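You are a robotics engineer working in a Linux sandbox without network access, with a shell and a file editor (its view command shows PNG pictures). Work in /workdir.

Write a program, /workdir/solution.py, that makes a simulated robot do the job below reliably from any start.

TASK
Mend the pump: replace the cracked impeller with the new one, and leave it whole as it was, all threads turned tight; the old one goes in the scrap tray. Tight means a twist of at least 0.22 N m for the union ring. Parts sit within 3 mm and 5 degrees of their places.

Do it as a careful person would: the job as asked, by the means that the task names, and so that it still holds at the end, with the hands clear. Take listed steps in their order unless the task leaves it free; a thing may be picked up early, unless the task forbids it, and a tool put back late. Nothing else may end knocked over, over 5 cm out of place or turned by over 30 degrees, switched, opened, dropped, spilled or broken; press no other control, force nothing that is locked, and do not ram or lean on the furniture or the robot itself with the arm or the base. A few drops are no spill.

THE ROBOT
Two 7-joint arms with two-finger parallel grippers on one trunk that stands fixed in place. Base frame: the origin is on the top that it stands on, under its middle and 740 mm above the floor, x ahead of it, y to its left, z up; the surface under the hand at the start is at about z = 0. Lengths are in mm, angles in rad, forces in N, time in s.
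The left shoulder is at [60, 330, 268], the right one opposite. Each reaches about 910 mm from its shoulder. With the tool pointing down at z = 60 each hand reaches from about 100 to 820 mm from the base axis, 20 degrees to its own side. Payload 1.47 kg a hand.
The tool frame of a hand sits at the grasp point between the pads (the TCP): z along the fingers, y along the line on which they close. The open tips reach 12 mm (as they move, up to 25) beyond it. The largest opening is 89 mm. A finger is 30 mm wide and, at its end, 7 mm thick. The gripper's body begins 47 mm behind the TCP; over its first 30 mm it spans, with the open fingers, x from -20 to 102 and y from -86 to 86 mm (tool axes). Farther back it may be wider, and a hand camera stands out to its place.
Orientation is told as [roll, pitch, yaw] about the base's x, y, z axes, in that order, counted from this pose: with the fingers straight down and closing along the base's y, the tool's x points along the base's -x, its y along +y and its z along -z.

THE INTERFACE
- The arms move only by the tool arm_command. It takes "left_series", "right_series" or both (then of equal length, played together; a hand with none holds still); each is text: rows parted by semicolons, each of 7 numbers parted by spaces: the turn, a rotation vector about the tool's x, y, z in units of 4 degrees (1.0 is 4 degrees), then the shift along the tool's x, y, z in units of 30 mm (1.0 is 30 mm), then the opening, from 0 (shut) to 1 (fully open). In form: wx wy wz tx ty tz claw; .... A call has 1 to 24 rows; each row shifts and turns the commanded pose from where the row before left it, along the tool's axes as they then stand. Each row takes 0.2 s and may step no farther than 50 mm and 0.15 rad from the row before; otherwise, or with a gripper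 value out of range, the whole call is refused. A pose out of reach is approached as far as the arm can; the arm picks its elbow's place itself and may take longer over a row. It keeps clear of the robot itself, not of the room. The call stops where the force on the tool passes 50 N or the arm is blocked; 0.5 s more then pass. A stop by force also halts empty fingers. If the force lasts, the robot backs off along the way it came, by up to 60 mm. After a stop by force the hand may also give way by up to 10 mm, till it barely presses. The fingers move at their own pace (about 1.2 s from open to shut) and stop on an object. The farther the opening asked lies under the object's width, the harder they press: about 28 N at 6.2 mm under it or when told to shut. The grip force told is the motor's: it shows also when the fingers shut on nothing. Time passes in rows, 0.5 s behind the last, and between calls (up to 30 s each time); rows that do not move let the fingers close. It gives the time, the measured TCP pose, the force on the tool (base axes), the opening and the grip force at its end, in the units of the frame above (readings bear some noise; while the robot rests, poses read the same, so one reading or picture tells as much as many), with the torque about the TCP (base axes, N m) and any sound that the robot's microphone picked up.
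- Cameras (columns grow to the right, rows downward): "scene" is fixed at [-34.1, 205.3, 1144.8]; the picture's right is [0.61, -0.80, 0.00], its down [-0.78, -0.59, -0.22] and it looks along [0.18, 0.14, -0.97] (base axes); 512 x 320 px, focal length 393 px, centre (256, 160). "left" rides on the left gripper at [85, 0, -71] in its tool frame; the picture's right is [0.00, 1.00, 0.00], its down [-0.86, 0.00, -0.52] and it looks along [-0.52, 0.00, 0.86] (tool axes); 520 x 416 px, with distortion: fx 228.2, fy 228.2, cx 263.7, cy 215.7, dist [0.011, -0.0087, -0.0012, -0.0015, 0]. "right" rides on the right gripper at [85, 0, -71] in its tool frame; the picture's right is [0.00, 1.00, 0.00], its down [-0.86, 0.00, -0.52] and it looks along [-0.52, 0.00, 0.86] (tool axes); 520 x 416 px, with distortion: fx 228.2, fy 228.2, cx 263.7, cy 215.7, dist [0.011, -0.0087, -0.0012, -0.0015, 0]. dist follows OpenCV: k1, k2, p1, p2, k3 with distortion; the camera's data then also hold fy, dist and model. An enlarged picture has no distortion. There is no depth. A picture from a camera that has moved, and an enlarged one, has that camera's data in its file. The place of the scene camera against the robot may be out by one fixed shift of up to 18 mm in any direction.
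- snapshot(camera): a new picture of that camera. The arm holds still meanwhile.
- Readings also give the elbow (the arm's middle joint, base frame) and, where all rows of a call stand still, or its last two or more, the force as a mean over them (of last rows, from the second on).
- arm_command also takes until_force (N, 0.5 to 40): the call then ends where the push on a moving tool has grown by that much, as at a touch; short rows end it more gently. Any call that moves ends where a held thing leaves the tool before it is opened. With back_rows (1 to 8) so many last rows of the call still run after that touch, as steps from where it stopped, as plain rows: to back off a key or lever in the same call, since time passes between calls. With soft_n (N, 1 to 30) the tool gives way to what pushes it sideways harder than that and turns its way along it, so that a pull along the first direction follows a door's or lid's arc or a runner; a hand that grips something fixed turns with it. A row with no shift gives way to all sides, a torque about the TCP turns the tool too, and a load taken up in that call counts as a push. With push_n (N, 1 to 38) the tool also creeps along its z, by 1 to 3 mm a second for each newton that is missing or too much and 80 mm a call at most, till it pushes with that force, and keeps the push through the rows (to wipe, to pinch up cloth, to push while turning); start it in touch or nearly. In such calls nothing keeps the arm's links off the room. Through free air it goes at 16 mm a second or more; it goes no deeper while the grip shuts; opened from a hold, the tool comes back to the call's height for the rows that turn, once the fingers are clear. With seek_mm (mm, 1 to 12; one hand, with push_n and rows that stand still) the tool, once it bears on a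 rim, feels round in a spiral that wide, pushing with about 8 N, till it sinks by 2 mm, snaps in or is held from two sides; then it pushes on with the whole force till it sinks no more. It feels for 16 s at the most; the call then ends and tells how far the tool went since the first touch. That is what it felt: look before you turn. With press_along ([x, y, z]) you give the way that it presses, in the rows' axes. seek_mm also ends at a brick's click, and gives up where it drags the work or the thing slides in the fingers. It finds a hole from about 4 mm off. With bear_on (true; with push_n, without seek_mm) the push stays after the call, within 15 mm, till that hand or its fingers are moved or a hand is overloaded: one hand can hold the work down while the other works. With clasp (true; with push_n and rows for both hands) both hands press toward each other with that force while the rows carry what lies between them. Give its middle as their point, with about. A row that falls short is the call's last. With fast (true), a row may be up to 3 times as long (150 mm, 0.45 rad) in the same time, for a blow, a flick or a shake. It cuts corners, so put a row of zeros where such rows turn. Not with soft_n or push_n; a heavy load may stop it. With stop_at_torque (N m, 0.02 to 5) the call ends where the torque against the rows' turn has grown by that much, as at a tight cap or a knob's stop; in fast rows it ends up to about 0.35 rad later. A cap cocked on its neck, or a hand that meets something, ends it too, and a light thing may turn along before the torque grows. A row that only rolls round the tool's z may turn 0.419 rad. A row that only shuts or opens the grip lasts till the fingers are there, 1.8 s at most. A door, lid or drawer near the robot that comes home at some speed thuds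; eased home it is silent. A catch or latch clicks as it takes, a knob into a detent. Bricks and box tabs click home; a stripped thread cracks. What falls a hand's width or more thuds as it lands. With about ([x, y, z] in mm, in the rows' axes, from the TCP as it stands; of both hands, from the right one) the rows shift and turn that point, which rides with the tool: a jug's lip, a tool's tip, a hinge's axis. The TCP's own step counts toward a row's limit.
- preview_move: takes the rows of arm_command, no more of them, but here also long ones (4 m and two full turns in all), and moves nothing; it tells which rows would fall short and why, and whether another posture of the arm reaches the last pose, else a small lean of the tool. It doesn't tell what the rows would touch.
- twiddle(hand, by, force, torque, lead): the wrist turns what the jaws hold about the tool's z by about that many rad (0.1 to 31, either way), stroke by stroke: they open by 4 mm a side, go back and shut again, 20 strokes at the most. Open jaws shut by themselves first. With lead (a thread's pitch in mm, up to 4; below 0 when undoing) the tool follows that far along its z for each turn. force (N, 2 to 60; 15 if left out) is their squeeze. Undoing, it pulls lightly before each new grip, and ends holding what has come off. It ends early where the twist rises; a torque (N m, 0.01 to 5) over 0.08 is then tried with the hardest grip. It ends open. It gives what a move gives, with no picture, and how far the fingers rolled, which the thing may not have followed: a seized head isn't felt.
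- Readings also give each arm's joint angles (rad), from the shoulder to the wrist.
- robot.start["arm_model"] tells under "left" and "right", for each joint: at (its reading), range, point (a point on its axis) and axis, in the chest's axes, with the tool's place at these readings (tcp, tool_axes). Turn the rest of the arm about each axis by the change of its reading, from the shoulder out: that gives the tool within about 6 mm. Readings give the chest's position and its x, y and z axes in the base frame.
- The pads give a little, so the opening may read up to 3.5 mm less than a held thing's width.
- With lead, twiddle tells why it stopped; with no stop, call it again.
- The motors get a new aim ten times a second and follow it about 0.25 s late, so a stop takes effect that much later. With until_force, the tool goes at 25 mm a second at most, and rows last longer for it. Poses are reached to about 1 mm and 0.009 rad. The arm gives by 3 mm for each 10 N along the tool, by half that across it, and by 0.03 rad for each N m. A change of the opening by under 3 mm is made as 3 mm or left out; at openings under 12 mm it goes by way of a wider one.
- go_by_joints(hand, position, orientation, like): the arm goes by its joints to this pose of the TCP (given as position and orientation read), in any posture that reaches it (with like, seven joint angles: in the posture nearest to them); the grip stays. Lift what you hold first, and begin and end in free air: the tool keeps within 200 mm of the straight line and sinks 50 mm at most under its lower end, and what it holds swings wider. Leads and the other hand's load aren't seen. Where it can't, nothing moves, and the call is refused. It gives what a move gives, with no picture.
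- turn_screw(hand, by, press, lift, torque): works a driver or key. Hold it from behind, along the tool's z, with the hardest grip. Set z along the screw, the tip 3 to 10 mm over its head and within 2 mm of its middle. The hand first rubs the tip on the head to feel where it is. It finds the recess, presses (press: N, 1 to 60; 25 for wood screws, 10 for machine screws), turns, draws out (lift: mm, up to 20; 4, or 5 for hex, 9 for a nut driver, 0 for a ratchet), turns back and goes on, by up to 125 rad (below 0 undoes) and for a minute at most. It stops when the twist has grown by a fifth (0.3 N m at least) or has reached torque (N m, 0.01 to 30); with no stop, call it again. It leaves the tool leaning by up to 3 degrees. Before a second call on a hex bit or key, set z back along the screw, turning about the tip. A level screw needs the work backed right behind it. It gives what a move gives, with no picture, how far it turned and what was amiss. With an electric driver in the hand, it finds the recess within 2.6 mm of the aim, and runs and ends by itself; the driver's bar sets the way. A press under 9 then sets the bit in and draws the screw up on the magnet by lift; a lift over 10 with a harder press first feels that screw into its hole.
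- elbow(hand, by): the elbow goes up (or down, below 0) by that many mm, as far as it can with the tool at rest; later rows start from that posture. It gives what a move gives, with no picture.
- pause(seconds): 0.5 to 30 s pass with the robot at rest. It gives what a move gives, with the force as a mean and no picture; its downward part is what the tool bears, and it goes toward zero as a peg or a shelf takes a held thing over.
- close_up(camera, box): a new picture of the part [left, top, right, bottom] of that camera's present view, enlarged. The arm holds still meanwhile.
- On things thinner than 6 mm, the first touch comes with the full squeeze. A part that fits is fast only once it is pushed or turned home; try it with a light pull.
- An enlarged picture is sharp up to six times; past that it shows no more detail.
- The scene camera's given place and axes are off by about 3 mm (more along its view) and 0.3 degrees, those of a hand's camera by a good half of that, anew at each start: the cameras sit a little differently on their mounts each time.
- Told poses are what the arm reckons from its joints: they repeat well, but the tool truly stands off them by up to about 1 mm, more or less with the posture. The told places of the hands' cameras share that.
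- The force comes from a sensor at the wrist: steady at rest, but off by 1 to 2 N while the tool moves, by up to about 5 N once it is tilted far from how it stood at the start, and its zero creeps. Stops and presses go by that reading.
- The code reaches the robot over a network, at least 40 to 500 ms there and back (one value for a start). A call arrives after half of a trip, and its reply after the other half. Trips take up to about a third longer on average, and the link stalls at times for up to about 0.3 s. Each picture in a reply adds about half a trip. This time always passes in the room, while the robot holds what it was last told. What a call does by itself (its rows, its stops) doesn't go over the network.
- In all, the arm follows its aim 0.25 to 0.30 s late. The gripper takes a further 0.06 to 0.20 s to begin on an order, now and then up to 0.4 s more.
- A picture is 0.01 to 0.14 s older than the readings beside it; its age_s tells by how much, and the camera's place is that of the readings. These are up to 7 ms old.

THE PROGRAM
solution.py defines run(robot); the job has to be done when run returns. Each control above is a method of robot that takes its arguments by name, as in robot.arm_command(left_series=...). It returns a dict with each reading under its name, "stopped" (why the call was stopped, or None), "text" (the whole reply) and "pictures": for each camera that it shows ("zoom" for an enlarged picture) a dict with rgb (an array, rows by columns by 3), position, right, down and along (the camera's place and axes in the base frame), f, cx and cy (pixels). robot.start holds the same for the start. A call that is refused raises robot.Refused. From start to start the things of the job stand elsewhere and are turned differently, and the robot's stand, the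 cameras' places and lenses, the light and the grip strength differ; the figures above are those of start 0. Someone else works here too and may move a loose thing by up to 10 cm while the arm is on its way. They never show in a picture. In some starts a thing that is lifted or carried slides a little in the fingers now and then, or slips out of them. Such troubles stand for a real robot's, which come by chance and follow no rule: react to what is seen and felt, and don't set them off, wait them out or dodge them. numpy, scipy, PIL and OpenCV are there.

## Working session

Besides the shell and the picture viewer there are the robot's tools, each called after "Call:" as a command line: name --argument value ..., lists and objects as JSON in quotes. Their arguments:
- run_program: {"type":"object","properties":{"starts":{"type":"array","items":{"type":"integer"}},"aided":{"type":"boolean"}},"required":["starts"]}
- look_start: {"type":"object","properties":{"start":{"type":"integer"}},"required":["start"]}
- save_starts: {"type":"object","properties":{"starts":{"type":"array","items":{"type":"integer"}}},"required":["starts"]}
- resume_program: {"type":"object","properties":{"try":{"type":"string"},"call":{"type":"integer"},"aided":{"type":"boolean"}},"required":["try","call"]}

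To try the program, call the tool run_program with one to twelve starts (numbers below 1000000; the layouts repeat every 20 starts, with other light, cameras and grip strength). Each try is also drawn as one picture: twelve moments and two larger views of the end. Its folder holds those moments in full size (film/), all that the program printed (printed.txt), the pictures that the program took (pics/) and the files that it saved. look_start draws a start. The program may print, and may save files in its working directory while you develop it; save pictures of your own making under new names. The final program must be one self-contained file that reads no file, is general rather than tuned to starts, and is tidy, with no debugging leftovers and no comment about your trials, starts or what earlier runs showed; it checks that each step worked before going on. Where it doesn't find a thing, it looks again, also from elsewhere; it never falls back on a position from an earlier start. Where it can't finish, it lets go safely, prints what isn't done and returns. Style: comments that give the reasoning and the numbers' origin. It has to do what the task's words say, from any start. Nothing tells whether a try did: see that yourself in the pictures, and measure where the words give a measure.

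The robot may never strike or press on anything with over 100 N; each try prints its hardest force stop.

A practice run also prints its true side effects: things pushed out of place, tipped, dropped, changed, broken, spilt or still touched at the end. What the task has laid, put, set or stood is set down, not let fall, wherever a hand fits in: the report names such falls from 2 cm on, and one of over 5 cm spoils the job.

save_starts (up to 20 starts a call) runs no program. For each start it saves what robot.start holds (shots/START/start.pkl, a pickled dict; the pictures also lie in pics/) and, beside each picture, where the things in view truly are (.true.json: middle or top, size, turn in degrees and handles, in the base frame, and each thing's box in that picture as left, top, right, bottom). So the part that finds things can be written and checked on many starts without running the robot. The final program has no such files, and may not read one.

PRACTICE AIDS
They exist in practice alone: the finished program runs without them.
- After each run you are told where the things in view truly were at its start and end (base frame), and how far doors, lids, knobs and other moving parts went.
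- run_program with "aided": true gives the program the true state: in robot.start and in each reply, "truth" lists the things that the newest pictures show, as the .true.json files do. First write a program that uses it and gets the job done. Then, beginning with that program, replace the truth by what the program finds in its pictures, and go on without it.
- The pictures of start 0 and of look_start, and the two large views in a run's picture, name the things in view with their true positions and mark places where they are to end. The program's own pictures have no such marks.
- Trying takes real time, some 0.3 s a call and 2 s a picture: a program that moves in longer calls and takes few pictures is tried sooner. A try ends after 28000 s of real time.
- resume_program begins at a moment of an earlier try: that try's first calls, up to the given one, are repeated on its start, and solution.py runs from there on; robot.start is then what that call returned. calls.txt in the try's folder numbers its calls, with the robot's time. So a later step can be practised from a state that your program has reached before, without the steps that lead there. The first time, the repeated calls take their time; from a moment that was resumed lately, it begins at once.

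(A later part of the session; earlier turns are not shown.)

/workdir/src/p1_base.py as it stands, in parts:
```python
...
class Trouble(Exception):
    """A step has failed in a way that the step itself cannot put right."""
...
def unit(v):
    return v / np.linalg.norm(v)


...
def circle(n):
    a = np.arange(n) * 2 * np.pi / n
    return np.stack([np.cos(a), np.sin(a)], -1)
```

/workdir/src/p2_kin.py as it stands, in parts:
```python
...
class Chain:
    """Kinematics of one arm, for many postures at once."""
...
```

View /workdir/pics/sv.png

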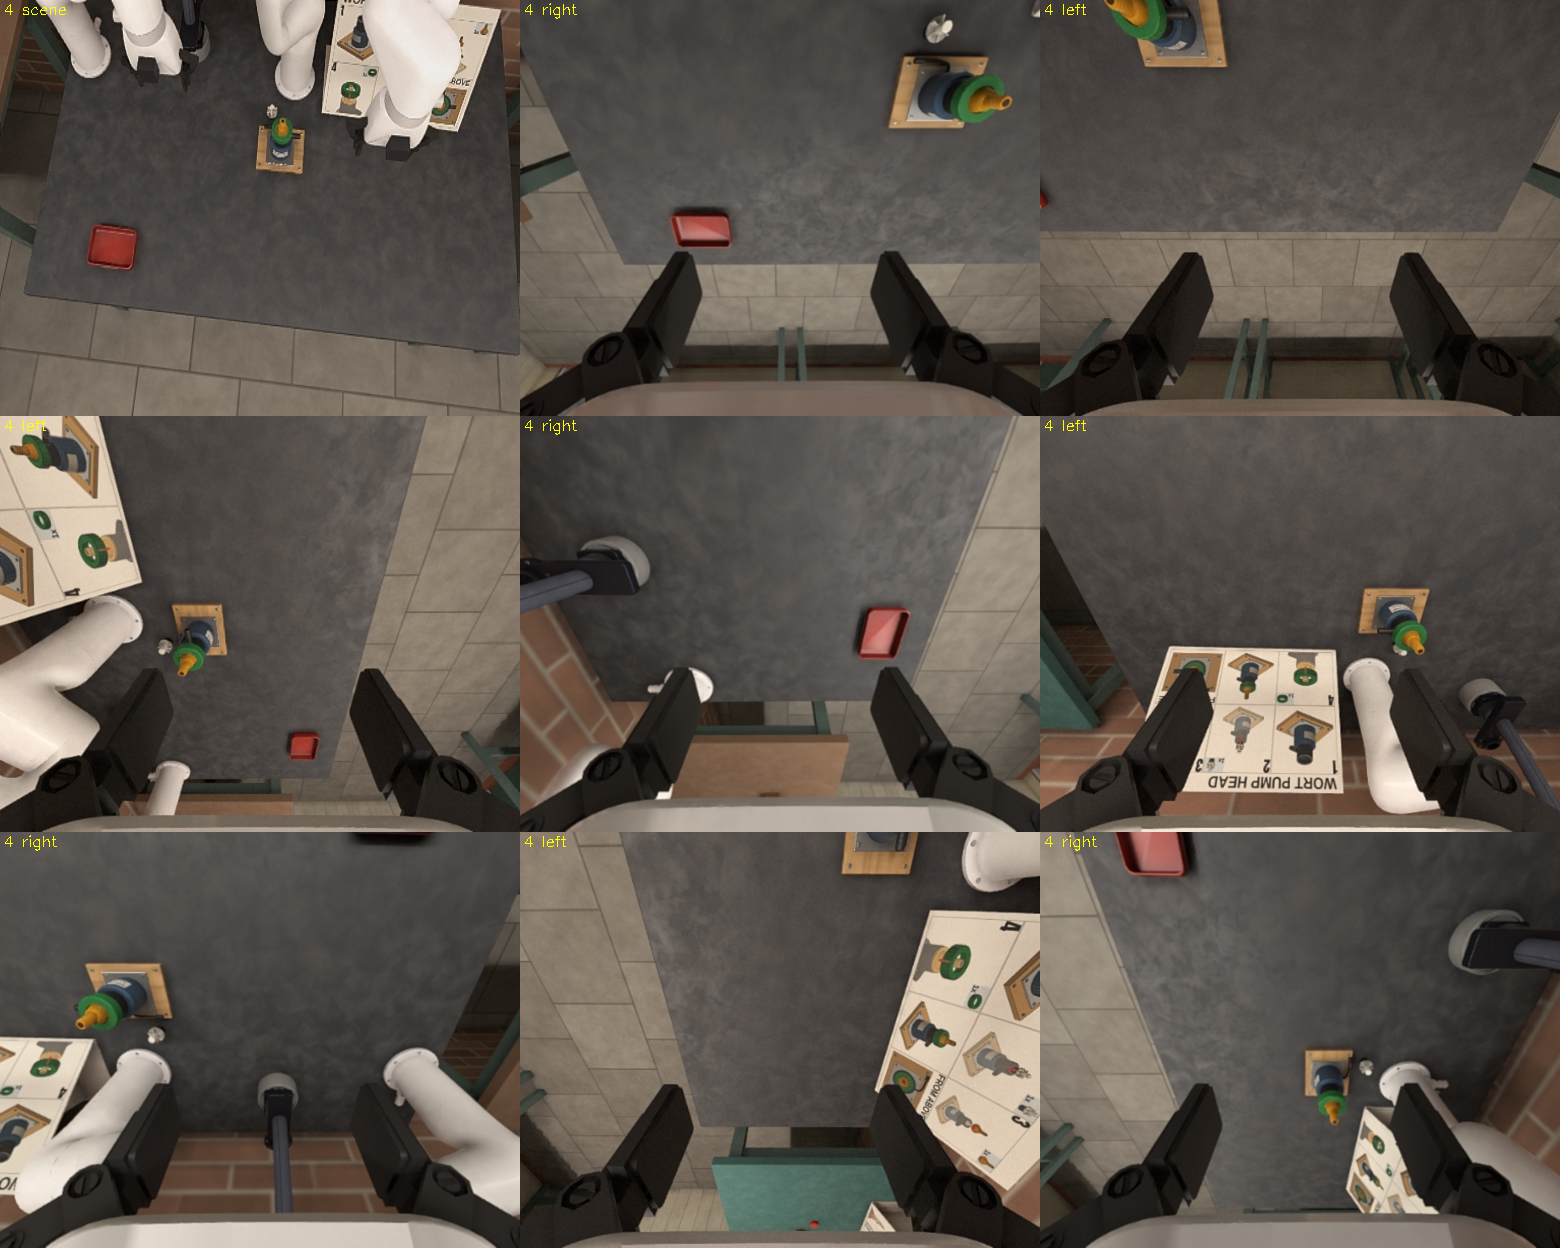

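```bash
cd /workdir && cat stats2.py && python - <<'E'
import pickle,numpy as np
for S in range(20):
    d=pickle.load(open(f'data/sv{S}.pkl','rb'))
    p=d['views'][1][1]; p2=d['views'][2][1]
    t=d['truth']
    print(S,{k:(v if k!='rgb' else v.shape) for k,v in p.items() if k in('f','fy','cx','cy','dist')}, d['views'][0][2]['left_position'],d['views'][0][2]['right_position'], list(t))
print(p.keys())
print(d['views'][0][2].keys())
E
```

```text
import pickle,cv2,numpy as np
np.set_printoptions(precision=2,suppress=True,linewidth=200)
acc={}
for s in range(20):
    d=pickle.load(open(f'data/sv{s}.pkl','rb')); T=d['truth']
    def smp(p,P,c):
        v=P-p['position']; z=v@p['along']; u=p['cx']+p['f']*(v@p['right'])/z; w=p['cy']+p['f']*(v@p['down'])/z
        H,W=p['rgb'].shape[:2]; ok=(z>0)&(u>0)&(u<W-1)&(w>0)&(w<(H-1 if c=='scene' else 245))
        return p['rgb'][(w[ok]+.5).astype(int),(u[ok]+.5).astype(int)].astype(float)
    g=np.mgrid[100:400:10,-300:300:10].reshape(2,-1).T; G=np.c_[g,np.zeros(len(g))]
    for cam in ('left','right'):
        px=np.vstack([smp(p,G,c) for c,p,r in d['views'] if c==cam]); px=px[px.mean(1)<140]; tint=np.median(px/(px[:,1:2]+.1),0)
        a=np.arange(12)*np.pi/6; C=np.c_[np.cos(a),np.sin(a),0*a]; x=np.array(T['union ring']['centre'])*[1,1,0]
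        for c,p,r in d['views']:
            if c!=cam: continue
            for n,P in dict(ring=x+22*C+[0,0,120],brass=x+3*C+[0,0,145],blue=x+0*C+[0,0,45],wood=x+48*C+[0,0,12],tray=np.array(T['scrap']['top'])+25*C,imp=np.array(T['new impeller']['centre'])+5*C+[0,0,12],bench=G).items():
                px=smp(p,P,c)
                if len(px)>=12:
                    m=np.median(px,0)/tint; hsv=cv2.cvtColor(m.astype(np.float32)[None,None],cv2.COLOR_RGB2HSV)[0,0]
                    if n=='tray': hsv[0]=(hsv[0]+180)%360-180
                    acc.setdefault(n,[]).append(hsv)
for n,v in acc.items(): print(n,len(v),np.percentile(v,[2,15,50,85,98],axis=0).T.tolist().__repr__()[:0],*np.percentile(v,[2,15,50,85,98],axis=0).T)
0 {'f': 228.2, 'cx': 263.7, 'cy': 215.7, 'fy': 228.2, 'dist': array([ 0.011 , -0.0087, -0.0012, -0.0015,  0.    ])} [351.7, 464.7, 441.4] [385.2, 70.5, 366.2] ['new impeller', 'pump cover', 'union ring', 'scrap', 'leaflet']
1 {'f': 228.2, 'cx': 263.7, 'cy': 215.7, 'fy': 228.2, 'dist': array([ 0.011 , -0.0087, -0.0012, -0.0015,  0.    ])} [390.2, -37.9, 315.2] [311.9, -448.6, 398.1] ['new impeller', 'pump cover', 'union ring', 'scrap', 'scrap tray']
2 {'f': 228.2, 'cx': 263.7, 'cy': 215.7, 'fy': 228.2, 'dist': array([ 0.011 , -0.0087, -0.0012, -0.0015,  0.    ])} [351.3, 469.1, 386.6] [389.9, 33.5, 361.1] ['new impeller', 'pump cover', 'union ring', 'scrap']
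3 {'f': 228.2, 'cx': 263.7, 'cy': 215.7, 'fy': 228.2, 'dist': array([ 0.011 , -0.0087, -0.0012, -0.0015,  0.    ])} [361.9, 528.6, 338.6] [319.0, 27.7, 397.7] ['new impeller', 'pump cover', 'union ring', 'scrap']
4 {'f': 228.2, 'cx': 263.7, 'cy': 215.7, 'fy': 228.2, 'dist': array([ 0.011 , -0.0087, -0.0012, -0.0015,  0.    ])} [411.7, 500.7, 412.5] [318.7, 34.1, 390.9] ['new impeller', 'pump cover', 'union ring', 'scrap']
5 {'f': 228.2, 'cx': 263.7, 'cy': 215.7, 'fy': 228.2, 'dist': array([ 0.011 , -0.0087, -0.0012, -0.0015,  0.    ])} [346.6, 517.8, 412.9] [391.9, 7.0, 392.2] ['new impeller', 'pump cover', 'union ring', 'leaflet', 'scrap']
6 {'f': 228.2, 'cx': 263.7, 'cy': 215.7, 'fy': 228.2, 'dist': array([ 0.011 , -0.0087, -0.0012, -0.0015,  0.    ])} [389.4, -42.7, 314.9] [359.3, -447.8, 417.2] ['new impeller', 'pump cover', 'union ring', 'scrap', 'scrap tray']
7 {'f': 228.2, 'cx': 263.7, 'cy': 215.7, 'fy': 228.2, 'dist': array([ 0.011 , -0.0087, -0.0012, -0.0015,  0.    ])} [381.4, 409.1, 358.0] [389.6, 41.0, 343.4] ['new impeller', 'pump cover', 'union ring', 'scrap', 'leaflet']
8 {'f': 228.2, 'cx': 263.7, 'cy': 215.7, 'fy': 228.2, 'dist': array([ 0.011 , -0.0087, -0.0012, -0.0015,  0.    ])} [312.6, 403.9, 398.3] [316.6, 54.6, 369.3] ['new impeller', 'pump cover', 'union ring', 'scrap']
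9 {'f': 228.2, 'cx': 263.7, 'cy': 215.7, 'fy': 228.2, 'dist': array([ 0.011 , -0.0087, -0.0012, -0.0015,  0.    ])} [375.4, 334.0, 407.3] [391.3, 4.6, 377.6] ['new impeller', 'pump cover', 'union ring', 'scrap', 'leaflet']
10 {'f': 228.2, 'cx': 263.7, 'cy': 215.7, 'fy': 228.2, 'dist': array([ 0.011 , -0.0087, -0.0012, -0.0015,  0.    ])} [341.6, 395.0, 358.5] [390.6, 26.6, 384.3] ['new impeller', 'pump cover', 'union ring', 'scrap', 'leaflet']
11 {'f': 228.2, 'cx': 263.7, 'cy': 215.7, 'fy': 228.2, 'dist': array([ 0.011 , -0.0087, -0.0012, -0.0015,  0.    ])} [324.1, 424.1, 373.2] [391.2, 10.0, 427.7] ['new impeller', 'pump cover', 'union ring', 'scrap', 'leaflet']
12 {'f': 228.2, 'cx': 263.7, 'cy': 215.7, 'fy': 228.2, 'dist': array([ 0.011 , -0.0087, -0.0012, -0.0015,  0.    ])} [409.2, 498.3, 357.5] [319.6, 21.7, 439.0] ['new impeller', 'pump cover', 'union ring', 'scrap']
13 {'f': 228.2, 'cx': 263.7, 'cy': 215.7, 'fy': 228.2, 'dist': array([ 0.011 , -0.0087, -0.0012, -0.0015,  0.    ])} [391.5, 14.3, 435.0] [448.2, -484.2, 427.9] ['new impeller', 'pump cover', 'union ring', 'scrap']
14 {'f': 228.2, 'cx': 263.7, 'cy': 215.7, 'fy': 228.2, 'dist': array([ 0.011 , -0.0087, -0.0012, -0.0015,  0.    ])} [338.4, 392.1, 359.0] [318.6, 35.8, 413.1] ['new impeller', 'pump cover', 'union ring', 'scrap', 'leaflet']
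15 {'f': 228.2, 'cx': 263.7, 'cy': 215.7, 'fy': 228.2, 'dist': array([ 0.011 , -0.0087, -0.0012, -0.0015,  0.    ])} [317.8, -39.5, 389.2] [358.8, -501.1, 343.1] ['new impeller', 'pump cover', 'union ring', 'scrap']
16 {'f': 228.2, 'cx': 263.7, 'cy': 215.7, 'fy': 228.2, 'dist': array([ 0.011 , -0.0087, -0.0012, -0.0015,  0.    ])} [400.0, 489.4, 388.1] [318.6, 33.0, 408.8] ['new impeller', 'pump cover', 'union ring', 'scrap']
17 {'f': 228.2, 'cx': 263.7, 'cy': 215.7, 'fy': 228.2, 'dist': array([ 0.011 , -0.0087, -0.0012, -0.0015,  0.    ])} [433.7, 443.4, 361.7] [391.8, -12.5, 409.7] ['new impeller', 'pump cover', 'union ring', 'scrap', 'leaflet']
18 {'f': 228.2, 'cx': 263.7, 'cy': 215.7, 'fy': 228.2, 'dist': array([ 0.011 , -0.0087, -0.0012, -0.0015,  0.    ])} [303.6, 247.6, 438.3] [460.6, -42.9, 340.0] ['new impeller', 'pump cover', 'union ring', 'scrap', 'leaflet']
19 {'f': 228.2, 'cx': 263.7, 'cy': 215.7, 'fy': 228.2, 'dist': array([ 0.011 , -0.0087, -0.0012, -0.0015,  0.    ])} [333.6, 426.7, 426.1] [317.9, 36.6, 386.8] ['new impeller', 'pump cover', 'union ring', 'scrap', 'leaflet']
dict_keys(['position', 'right', 'down', 'along', 'f', 'cx', 'cy', 'fy', 'dist', 'model', 'age_s', 'rgb'])
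dict_keys(['stopped', 'text', 'time', 'left_position', 'left_orientation', 'left_wrist_force', 'left_wrist_torque', 'left_grip_width', 'left_gripper_force', 'left_joint angles', 'left_elbow', 'right_position', 'right_orientation', 'right_wrist_force', 'right_wrist_torque', 'right_grip_width', 'right_gripper_force', 'right_joint angles', 'right_elbow', 'chest position', 'chest axes', 'truth', 'arm_model'])
```

```bash
cd /workdir && cat > src/p3_view.py <<'E'


# ------------------------------------------------------------------ pictures

FINGER_ROW = 245            # in a hand's picture the fingers lie below this row


class View:
    """A picture with its camera, white-balanced and sorted by colour."""

    def __init__(self, picture, tint=(1, 1, 1), hiding=()):
        self.eye = np.array(picture['position'], float)
        self.axes = np.array([picture[k] for k in ('right', 'down', 'along')], float)
        self.f, self.centre = picture['f'], np.array([picture['cx'], picture['cy']])
        rgb = np.asarray(picture['rgb'], np.float32)
        if 'dist' in picture:
            lens = np.array([[self.f, 0, self.centre[0]], [0, self.f, self.centre[1]], [0, 0, 1]])
            rgb = cv2.undistort(rgb, lens, np.array(picture['dist']))
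        self.rgb = rgb / np.float32(tint)
        self.hue, self.sat, self.light = cv2.split(cv2.cvtColor(cv2.GaussianBlur(self.rgb, (0, 0), 0.7), cv2.COLOR_RGB2HSV))
        # Pixels that show the room, not the robot; hiding lists balls as (x, y, z, radius).
        shown = np.zeros(self.hue.shape, np.uint8)
        shown[3:-3, 3:-3] = 1
        for ball in hiding:
            reach = np.linalg.norm(ball[:3] - self.eye)
            if reach > 1.05 * ball[3]:
                way = (ball[:3] - self.eye) / reach
                across = unit(np.cross(way, self.axes[0] + 0.1 * self.axes[1]))
                rim = circle(14) @ [across, np.cross(way, across)] * ball[3] * reach / math.sqrt(reach ** 2 - ball[3] ** 2)
                uv, depth = self.pixels(ball[:3] + rim)
                if (depth > 0.1 * reach).all():
                    cv2.fillConvexPoly(shown, np.int32(uv), 0)
        self.shown = shown > 0

    def pixels(self, points):
        local = (np.asarray(points) - self.eye) @ self.axes.T
        return self.centre + self.f * local[..., :2] / np.maximum(local[..., 2:], 1), local[..., 2]

    def point(self, uv, z):
        """The place at height z that a pixel shows."""
        uv = np.asarray(uv, float)
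        ray = np.concatenate([(uv - self.centre) / self.f, np.ones(uv.shape[:-1] + (1,))], -1) @ self.axes
        return self.eye + ray * (z - self.eye[2]) / ray[..., 2:]

    def sample(self, image, points):
        """The image's values at these places, and whether the view shows each of them."""
        uv, depth = self.pixels(points)
        u, v = np.moveaxis(np.rint(uv).astype(int), -1, 0)
        height, width = self.shown.shape
        u, v = u.clip(0, width - 1), v.clip(0, height - 1)
        return image[v, u], self.shown[v, u] & (depth > 20)

    def colour(self, name):
        """Where the picture has the colour of a thing: hue (degrees) and saturation as measured."""
        hue, spread, least, most = {'green': (122, 32, 0.17, 1), 'brass': (34, 13, 0.53, 1), 'blue': (213, 20, 0.25, 1),
                                    'red': (2, 9, 0.3, 1), 'floor': (38, 22, 0.07, 0.26), 'grey': (0, 180, 0, 0.075),
                                    'pale': (0, 180, 0, 0.22)}[name]
        return ((abs((self.hue - hue + 180) % 360 - 180) <= spread) & (self.sat >= least) & (self.sat <= most)
                & (self.light > 28))


def tint_of(views):
    """A camera's colour cast: the colour that it gives to the grey bench in front of the robot."""
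    spots = np.stack(np.meshgrid(np.arange(100, 400, 8), np.arange(-300, 300, 8), [0]), -1).reshape(-1, 3)
    colours = np.concatenate([rgb[shown] for rgb, shown in (v.sample(v.rgb, spots) for v in views)])
    colours = colours[(colours.mean(1) < 140) & (colours.mean(1) > 25)]
    return np.median(colours / colours[:, 1:2], 0) if len(colours) > 50 else np.ones(3)
E
cat > off.py <<'E'
import pickle,sys,glob
src=''.join(open(f).read() for f in sorted(glob.glob('/workdir/src/p[1-9]*.py')))
exec(compile(src,'all','exec'))
np.set_printoptions(precision=1,suppress=True,linewidth=200)
def load(S):
    d=pickle.load(open(f'/workdir/data/sv{S}.pkl','rb'))
    st=d['views'][0][2]; ch={h:Chain(h,st) for h in HANDS}
    def mk(c,p,r,t=(1,1,1)):
        balls=[TRUNK+[0,0,0,6]]
        for h in HANDS:
            b=np.c_[ch[h].balls(r[h+'_joint angles'],r[h+'_grip_width']),RADIUS+8]
            balls.append(b[LINK<6] if h==c else b)
        v=View(p,t,np.concatenate(balls)); v.name=c
        if c!='scene': v.shown[FINGER_ROW:]=False
        return v
    tint={c:tint_of([mk(*x) for x in d['views'] if x[0]==c]) for c in ('scene',)+HANDS}
    return [mk(c,p,r,tint[c]) for c,p,r in d['views']],d['truth'],st
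E
cat > t_map.py <<'E'
from off import *
ims=[]
for S in map(int,sys.argv[1:]):
    V,T,st=load(S)
    X,Y=np.meshgrid(np.arange(1000,-500,-5),np.arange(1100,-1100,-5),indexing='ij'); G=np.stack([X,Y,0*X],-1)
    n=np.zeros(X.shape); bare=n.copy(); fl=n.copy(); col=np.zeros(X.shape+(3,))
    for v in V:
        g,s=v.sample(v.colour('grey')&(v.light<150),G); f,_=v.sample(v.colour('floor')&(v.light<190),G); c,_=v.sample(v.rgb,G)
        n+=s; bare+=g&s; fl+=f&s; col+=c*s[...,None]
    col=(col/np.maximum(n,1)[...,None])[...,::-1]
    m=np.stack([(bare>0)*(100+155*bare/np.maximum(n,1)),(fl>0)*(100+155*fl/np.maximum(n,1)),(n>0)*(bare+fl==0)*255],-1)
    im=np.hstack([col,m]).clip(0,255).astype(np.uint8); cv2.putText(im,str(S),(3,14),0,0.5,(0,255,255),1); ims.append(im)
cv2.imwrite('pics/m.png',np.vstack([np.hstack(ims[i:i+2]) for i in range(0,len(ims),2)]))
E
time python t_map.py 0 3 4 12 1 13 2 18
```

```text
real	0m3.268s
user	0m3.353s
sys	0m0.343s
```

View /workdir/pics/m.png

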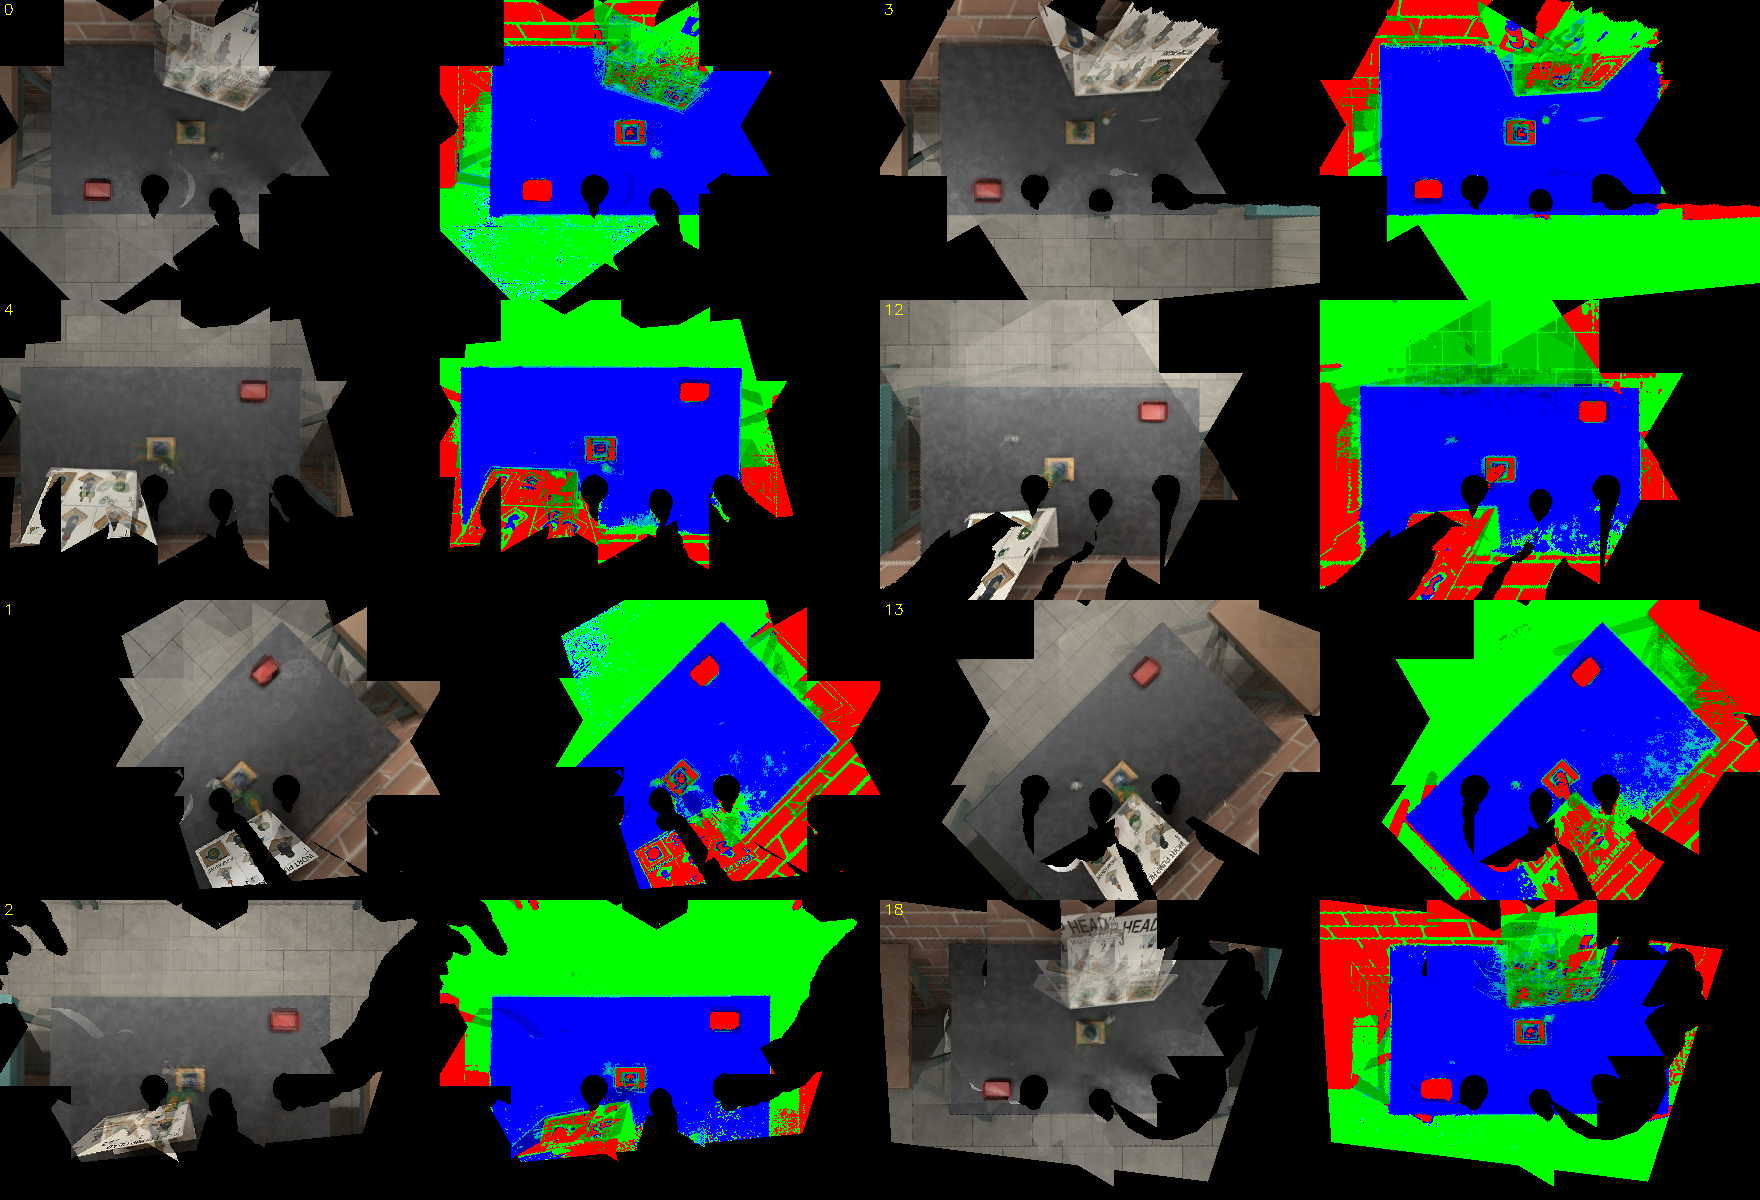

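```bash
cd /workdir && python - <<'E'
s=open('src/p3_view.py').read()
a=s.index('    def colour'); b=s.index('def tint_of')
s=s[:a]+'''    def colour(self, name):
        """Where the picture has the colour of a thing."""
        hue, spread, least, most = COLOURS[name]
        return ((abs((self.hue - hue + 180) % 360 - 180) <= spread) & (self.sat >= least) & (self.sat <= most)
                & (self.light > 28))

    def bare(self):
        """Where the picture shows the bench, which is dark and grey; the floor is lighter and warmer."""
        return (cv2.blur(self.sat * self.light, (3, 3)) < 9) & (self.light < 135) & (self.light > 25)

    def white(self, size):
        """Where the picture shows pale spots, under size pixels wide, that outshine their surroundings."""
        ground = cv2.morphologyEx(self.light, cv2.MORPH_OPEN, np.ones((size, size)))
        return self.colour('pale') & (self.light > 1.3 * ground + 8) & (ground < 135)


'''+s[b:]
s=s.replace('''lie below this row
''','''lie below this row
# Measured after white balance: hue and its spread in degrees, least and most saturation.
COLOURS = {'green': (122, 32, 0.17, 1), 'brass': (34, 13, 0.53, 1), 'blue': (213, 20, 0.25, 1),
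           'red': (2, 9, 0.3, 1), 'brick': (18, 10, 0.28, 0.7), 'pale': (0, 180, 0, 0.22)}
''')
open('src/p3_view.py','w').write(s)
E
cat > src/p4_room.py <<'E'


# ------------------------------------------------------------------ the room

CELL = 5
PLAN = np.stack(np.meshgrid(np.arange(-450, 950, CELL), np.arange(-1050, 1050, CELL), [0], indexing='ij'), -1)[:, :, 0]
BLOCK_HEIGHT = 280          # nothing on the bench is higher than the standing leaflet


def cell(xy):
    index = np.rint((np.asarray(xy)[..., :2] - PLAN[0, 0, :2]) / CELL).astype(int)
    return index[..., 0].clip(0, PLAN.shape[0] - 1), index[..., 1].clip(0, PLAN.shape[1] - 1)


def near(xy, radius):
    return np.linalg.norm(PLAN[..., :2] - xy[:2], axis=-1) < radius


def blobs(mask):
    """The connected parts of a mask, largest first."""
    labels, count = ndimage.label(mask)
    sizes = np.bincount(labels.ravel(), minlength=count + 1)[1:]
    return (labels == i + 1 for i in np.argsort(-sizes))


def votes(views, masks, points):
    """How many of the views show each place in their mask, and how many show it at all."""
    samples = [view.sample(mask, points) for view, mask in zip(views, masks)]
    return sum(value & shown for value, shown in samples) * 1.0, sum(shown for _, shown in samples) * 1.0


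class Room:
    """What pictures from several places tell about the bench, the wall and the things."""

    def __init__(self, views):
        self.views = views
        self.bare_masks = [view.bare() for view in views]
        bare, self.seen = votes(views, self.bare_masks, PLAN)
        self.bare = next(blobs(ndimage.binary_opening((bare > 0) & (bare > 0.2 * self.seen), iterations=4)), None)
        if self.bare is None:
            raise Trouble('the bench is not in view')
        outline = cv2.boxPoints(cv2.minAreaRect(np.argwhere(self.bare)[:, ::-1]))
        self.bench = cv2.fillConvexPoly(np.zeros(self.bare.shape, np.uint8), np.int32(outline), 1) > 0
        self.margin = ndimage.distance_transform_edt(self.bench) * CELL
        self.wall = self.find_wall()
        self.field = None

    def share(self, masks, z):
        """For each cell, the share of views that see their mask at height z above it."""
        hits, shown = votes(self.views, masks, PLAN + z * UP)
        return hits / (shown + 0.5)

    def find_wall(self):
        """(outward direction, offset) of the bench's edge that has the most brick just beyond it."""
        bricks = PLAN[self.share([v.colour('brick') for v in self.views], 0) > 0.5][::4, :2]
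        ways = circle(240)
        edges = (PLAN[self.bare][::7, :2] @ ways.T).max(0)
        beyond = bricks @ ways.T - edges
        counts = ((beyond > 0) & (beyond < 80)).sum(0)
        return (ways[counts.argmax()], edges[counts.argmax()]) if counts.max() > 40 else None

    def pumps(self):
        """Likely places of the pump: brass over a green ring over a blue motor. The leaflet has
        drawings of it, but these do not line up in views from different places."""
        def mean_share(name, z, radius):
            return ndimage.uniform_filter(self.share([v.colour(name) for v in self.views], z), 2 * radius // CELL + 1)
        return self.peaks(mean_share('green', 116, 25) * mean_share('brass', 142, 8) * (0.2 + mean_share('blue', 45, 30)), 0.01)

    def impellers(self):
        """Likely places of the white impeller: a small pale spot with bare bench round it."""
        masks = [v.white(int(60 * v.f / v.eye[2]) | 1) for v in self.views]
        spot = ndimage.gaussian_filter(self.share(masks, 28), 1.2)
        return self.peaks(spot * ndimage.uniform_filter(self.bare * 1.0, 9) ** 0.5
                          * ndimage.uniform_filter(self.bare * 1.0, 21), 0.12)

    def peaks(self, score, least):
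        score, found = score * (self.margin > 10), []
        while score.max() > least and len(found) < 4:
            found.append(PLAN.reshape(-1, 3)[score.argmax(), :2] * 1.0)
            score[near(found[-1], 60)] = 0
        return found

    def tray(self):
        """The middle of the red tray (130 x 90 mm), if at least half of it is in view."""
        red = ndimage.binary_closing(self.share([v.colour('red') for v in self.views], 14) > 0.4, iterations=2)
        blob = next(blobs(red & self.bench), None)
        if blob is not None and blob.sum() * CELL ** 2 > 0.5 * 130 * 90:
            return PLAN[blob][:, :2].mean(0)

    def map_obstacles(self, known):
        """Whatever covers the bench outside the known (place, radius) patches is an obstacle, as
        high as no view looks through it. Unseen cells are taken to be like the nearest seen one."""
        judged = self.bench & (self.seen > 0)
        for xy, radius in known:
            judged &= ~near(xy, radius)
        covered = ndimage.binary_opening(judged & ~self.bare & (self.margin > 15), iterations=3)
        nearest = ndimage.distance_transform_edt(~judged, return_distances=False, return_indices=True)
        covered = covered[tuple(nearest)] & self.bench
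        for xy, radius in known:
            covered &= ~near(xy, radius)
        self.free = self.bare & (self.margin > 60)
        levels = np.arange(0, 400, 2 * CELL)
        solid = np.zeros(covered[::2, ::2].shape + levels.shape, bool)
        columns = PLAN[::2, ::2][covered[::2, ::2]][:, None] + levels[:, None] * UP
        through = [mask & self.bare[cell(v.point(np.dstack(np.indices(mask.shape)[::-1]), 0))]
                   for v, mask in zip(self.views, self.bare_masks)]
        through = [ndimage.binary_erosion(mask, iterations=2) for mask in through]
        solid[covered[::2, ::2]] = (votes(self.views, through, columns)[0].cumsum(1) == 0) & (levels <= BLOCK_HEIGHT)
        self.field = ndimage.distance_transform_edt(~solid) * 2 * CELL if solid.any() else None

    def distance(self, points):
        """From points to the wall or the nearest obstacle."""
        gap = np.full(points.shape[:-1], 1000.0)
        if self.wall is not None:
            gap = self.wall[1] - points[..., :2] @ self.wall[0]
        if self.field is not None:
            index = np.moveaxis((points - PLAN[0, 0]) / (2 * CELL), -1, 0)
            gap = np.minimum(gap, ndimage.map_coordinates(self.field, index, order=1, mode='nearest'))
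        return gap
E
cat > t_room.py <<'E'
from off import *
import time
ims=[]
for S in range(20):
    V,T,st=load(S); t0=time.time()
    R=Room(V); P=R.pumps(); I=R.impellers(); tr=R.tray()
    tp=np.array(T['union ring']['centre'][:2]); ti=np.array(T['new impeller']['centre'][:2]); tt=np.array(T['scrap']['top'][:2])
    R.map_obstacles([(P[0],85),(tt,90),(np.array([60,330]),70),(np.array([60,-330]),70),(np.zeros(2),60)])
    print(S,'pump',[p-tp for p in P],'imp',[p-ti for p in I],'tray',tr-tt if tr is not None else None,'wall',np.degrees(np.arctan2(*R.wall[0][::-1])).round(),R.wall[1].round(),round(time.time()-t0,1))
    H=((R.field==0).sum(2)*10) if R.field is not None else np.zeros((140,210))
    H=np.kron(H,np.ones((2,2)))
    im=np.zeros(R.bare.shape+(3,),np.uint8); im[R.bench]=(60,60,60); im[R.bare]=(110,110,110); im[R.bench&(R.seen==0)]=(80,0,0)
    im[H>0]=cv2.applyColorMap((H*0.85).astype(np.uint8),cv2.COLORMAP_JET)[H>0]
    im[abs(PLAN[...,:2]@R.wall[0]-R.wall[1])<5]=(0,0,255)
    for p,c in ((tp,(0,255,0)),(ti,(255,255,255)),(tt,(0,0,255)),((60,330),(255,255,0)),((60,-330),(255,255,0))): im[near(np.array(p),16)]=c
    im=im[::-1,::-1].copy(); cv2.putText(im,str(S),(3,14),0,0.5,(0,255,255),1); ims.append(im)
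cv2.imwrite('pics/m.png',np.vstack([np.hstack(ims[i:i+4]) for i in range(0,20,4)]))
E
time python t_room.py
```

```text
0 pump [array([0., 0.])] imp [] tray [-1.3  0.6] wall 9.0 881.0 0.6
1 pump [array([12.,  4.]), array([-323.,  169.])] imp [] tray [-0.8  0.8] wall -121.0 600.0 0.6
2 pump [array([10., -5.])] imp [] tray [ 1.9 -3.1] wall -128.0 532.0 0.5
3 pump [array([0., 0.])] imp [] tray [0.3 2.2] wall -3.0 802.0 0.5
4 pump [array([5., 0.])] imp [] tray [-2.2 -1.2] wall 176.0 196.0 0.6
5 pump [array([5., 0.])] imp [] tray [-1.9  0.6] wall 9.0 876.0 0.6
6 pump [array([17.,  4.]), array([-328.,  184.])] imp [] tray [-0.5  0. ] wall -120.0 625.0 0.6
7 pump [array([5., 0.])] imp [] tray [-2.4 -3.4] wall 16.0 877.0 0.6
8 pump [array([5., 0.])] imp [] tray [0.2 0.4] wall -124.0 585.0 0.6
9 pump [array([0., 5.])] imp [] tray [3. 7.] wall 7.0 815.0 0.6
10 pump [array([0., 5.])] imp [] tray [-2.4  4.7] wall -2.0 776.0 0.6
11 pump [array([5., 0.])] imp [] tray [4.6 0.9] wall 7.0 804.0 0.6
12 pump [array([10., -5.])] imp [] tray [-1.   1.3] wall 174.0 319.0 0.6
13 pump [array([12.,  4.])] imp [] tray [-1.  -5.7] wall -121.0 606.0 0.6
14 pump [array([0., 0.])] imp [] tray [-1.3  2.5] wall 4.0 771.0 0.6
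15 pump [array([7., 5.]), array([-338.,  145.])] imp [] tray [-5.8  1.2] wall -99.0 926.0 0.6
16 pump [array([0., 0.]), array([ 185., -365.])] imp [] tray [-0.6  3.2] wall 7.0 864.0 0.6
17 pump [array([5., 0.])] imp [] tray [2.6 1.2] wall 9.0 869.0 0.6
18 pump [array([0., 5.])] imp [] tray [3.9 2.3] wall -3.0 793.0 0.6
19 pump [array([0., 5.])] imp [] tray [0.6 3.8] wall 4.0 828.0 0.6all:320: RuntimeWarning: invalid value encountered in sqrt

real	0m16.042s
user	0m18.087s
sys	0m0.799s
```

View /workdir/pics/m.png

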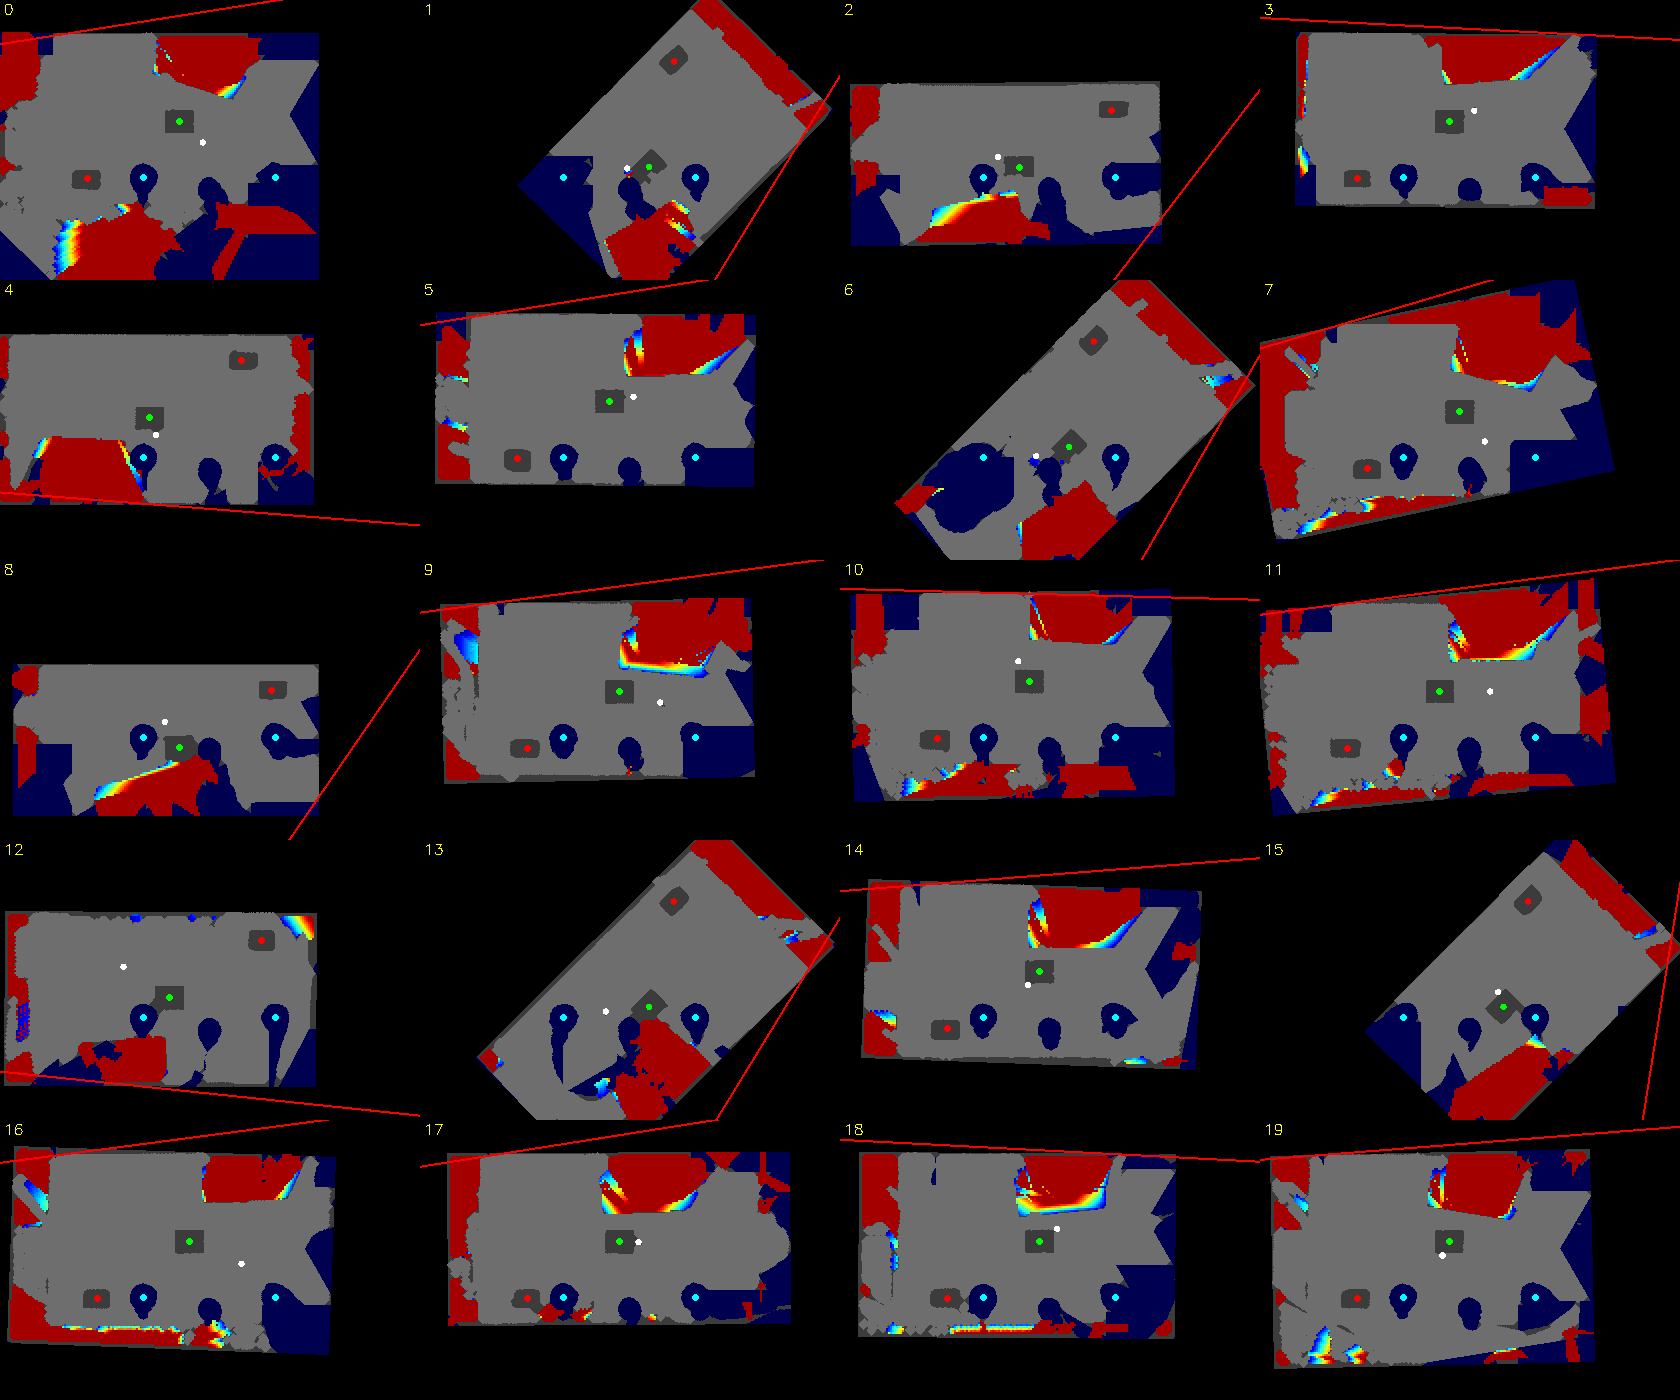

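```bash
cd /workdir && python - <<'E'
s=open('src/p3_view.py').read()
a=s.index('    def bare'); b=s.index('    def white')
s=s[:a]+'''    def bare(self, most=0.13):
        """Where the picture shows the dark grey bench. The floor is warmer (saturation over 0.07),
        but so is the bench where the wall throws light on it."""
        smooth = cv2.blur(self.rgb, (3, 3))
        return (np.ptp(smooth, axis=2) < np.minimum(most * self.light, 10)) & (self.light < 135) & (self.light > 25)

'''+s[b:]
open('src/p3_view.py','w').write(s)
s=open('src/p4_room.py').read()
a=s.index('        self.bare_masks ='); b=s.index('        self.margin =')
s=s[:a]+'''        grey, self.seen = votes(views, [view.bare(0.055) for view in views], PLAN)
        self.core = next(blobs(ndimage.binary_opening(grey > 0.45 * self.seen, iterations=8)), None)
        if self.core is None:
            raise Trouble('the bench is not in view')
        outline = cv2.boxPoints(cv2.minAreaRect(np.argwhere(self.core)[:, ::-1]))
        self.bench = cv2.fillConvexPoly(np.zeros(self.core.shape, np.uint8), np.int32(outline), 1) > 0
        self.bare_masks = [view.bare() for view in views]
        bare = votes(views, self.bare_masks, PLAN)[0] > 0.2 * self.seen
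        self.bare = next(blobs(ndimage.binary_opening(bare & self.bench, iterations=4)))
'''+s[b:]
a=s.index('        bricks = PLAN'); b=s.index('    def pumps')
s=s[:a]+'''        ways, bins = circle(240), np.arange(0, 1200, 10)
        bricks = PLAN[self.share([v.colour('brick') for v in self.views], 0) > 0.5][::3, :2] @ ways.T
        bench = PLAN[self.core][::3, :2] @ ways.T
        beyond_brick, beyond_bench = (np.array([np.histogram(d, bins)[0][::-1].cumsum()[::-1] for d in spots.T])
                                      for spots in (bricks, bench))
        score = (beyond_brick[:, :-6] - beyond_brick[:, 6:]) - 2 * beyond_bench[:, :-6]
        way, offset = np.unravel_index(score.argmax(), score.shape)
        return (ways[way], bins[offset] - 10) if score.max() > 40 else None

'''+s[b:]
s=s.replace("ndimage.uniform_filter(self.bare * 1.0, 9) ** 0.5\n                          * ndimage","ndimage")
open('src/p4_room.py','w').write(s)
E
time python t_room.py
```

```text
0 pump [array([0., 0.])] imp [array([-5.,  2.]), array([335., 237.]), array([315., 177.]), array([300., 117.])] tray [-1.3  0.6] wall 0.0 810 1.0
1 pump [array([12.,  4.]), array([-323.,  169.])] imp [array([5., 3.]), array([-155., -227.]), array([ 685., -412.]), array([-180., -172.])] tray [-0.8  0.8] wall -120.0 600 1.0
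2 pump [array([10., -5.])] imp [array([2., 2.]), array([-173.,  -93.]), array([-233.,  267.]), array([-218.,  192.])] tray [ 1.9 -3.1] wall -108.0 660 1.0
3 pump [array([0., 0.])] imp [array([-4., -1.]), array([131., -51.]), array([121., 129.]), array([ 141., -111.])] tray [0.3 2.2] wall 0.0 820 1.1
4 pump [array([5., 0.])] imp [array([-2., -2.]), array([-12., 293.]), array([-17., 173.]), array([-12., 233.])] tray [-2.2 -1.2] wall 176.0 190 1.0
5 pump [array([5., 0.])] imp [array([-3., -5.]), array([ 107., -225.]), array([102.,  30.]), array([ 102., -140.])] tray [-1.9  0.6] wall 7.0 850 1.0
6 pump [array([17.,  4.]), array([-328.,  184.])] imp [array([14., -2.]), array([-126., -237.]), array([-336.,   88.]), array([-276.,    3.])] tray [-0.5  0. ] wall -115.0 640 1.1
7 pump [array([5., 0.])] imp [array([-15.,  -4.]), array([355., 161.]), array([-240.,  -54.]), array([315.,  11.])] tray [-2.4 -3.4] wall 20.0 880 1.0
8 pump [array([5., 0.])] imp [array([7., 1.]), array([-288.,  186.]), array([-333.,  326.]), array([-263.,  121.])] tray [0.2 0.4] wall -109.0 670 1.1
9 pump [array([0., 5.])] imp [array([-5.,  4.]), array([175., 194.]), array([155.,  79.]), array([240., 204.])] tray [3. 7.] wall -2.0 830 1.1
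10 pump [array([0., 5.])] imp [array([-1.,  4.]), array([ 99., -76.]), array([  94., -186.]), array([  89., -246.])] tray [-2.4  4.7] wall -2.0 800 1.1
11 pump [array([5., 0.])] imp [array([-5.,  3.]), array([150., 188.]), array([145., 128.]), array([-120., -422.])] tray [4.6 0.9] wall 4.0 810 1.1
12 pump [array([10., -5.])] imp [array([2., 0.]), array([-343., -205.]), array([-353.,  160.]), array([-348.,   35.])] tray [-1.   1.3] wall 180.0 310 1.0
13 pump [array([12.,  4.])] imp [array([ 5., -4.]), array([-100., -334.]), array([ -40., -324.]), array([ 615., -334.])] tray [-1.  -5.7] wall -135.0 460 1.1
14 pump [array([0., 0.])] imp [array([188., -23.]), array([-7.,  2.]), array([183., -83.]), array([ 188., -178.])] tray [-1.3  2.5] wall 2.0 820 1.0
15 pump [array([7., 5.]), array([-338.,  145.])] imp [array([9., 3.]), array([-261.,  -97.]), array([-301.,  -37.]), array([-351.,   18.])] tray [-5.8  1.2] wall -94.0 920 1.1
16 pump [array([0., 0.]), array([ 185., -365.])] imp [array([-3.,  5.]), array([297., 180.]), array([302., -70.]), array([ 302., -200.])] tray [-0.6  3.2] wall 0.0 810 1.1
17 pump [array([5., 0.])] imp [array([144., 160.]), array([-1., -5.]), array([199., 185.]), array([ 334., -455.])] tray [2.6 1.2] wall 0.0 810 1.0
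18 pump [array([0., 5.])] imp [array([ 1., -2.]), array([ 66., 178.]), array([-444., -172.]), array([ 61., 118.])] tray [3.9 2.3] wall -5.0 780 1.1
19 pump [array([0., 5.])] imp [array([-5.,  5.]), array([240.,  60.]), array([ 210., -105.]), array([ 200., -185.])] tray [0.6 3.8] wall 3.0 830 1.1
real	0m27.325s
user	0m26.446s
sys	0m1.358s
```

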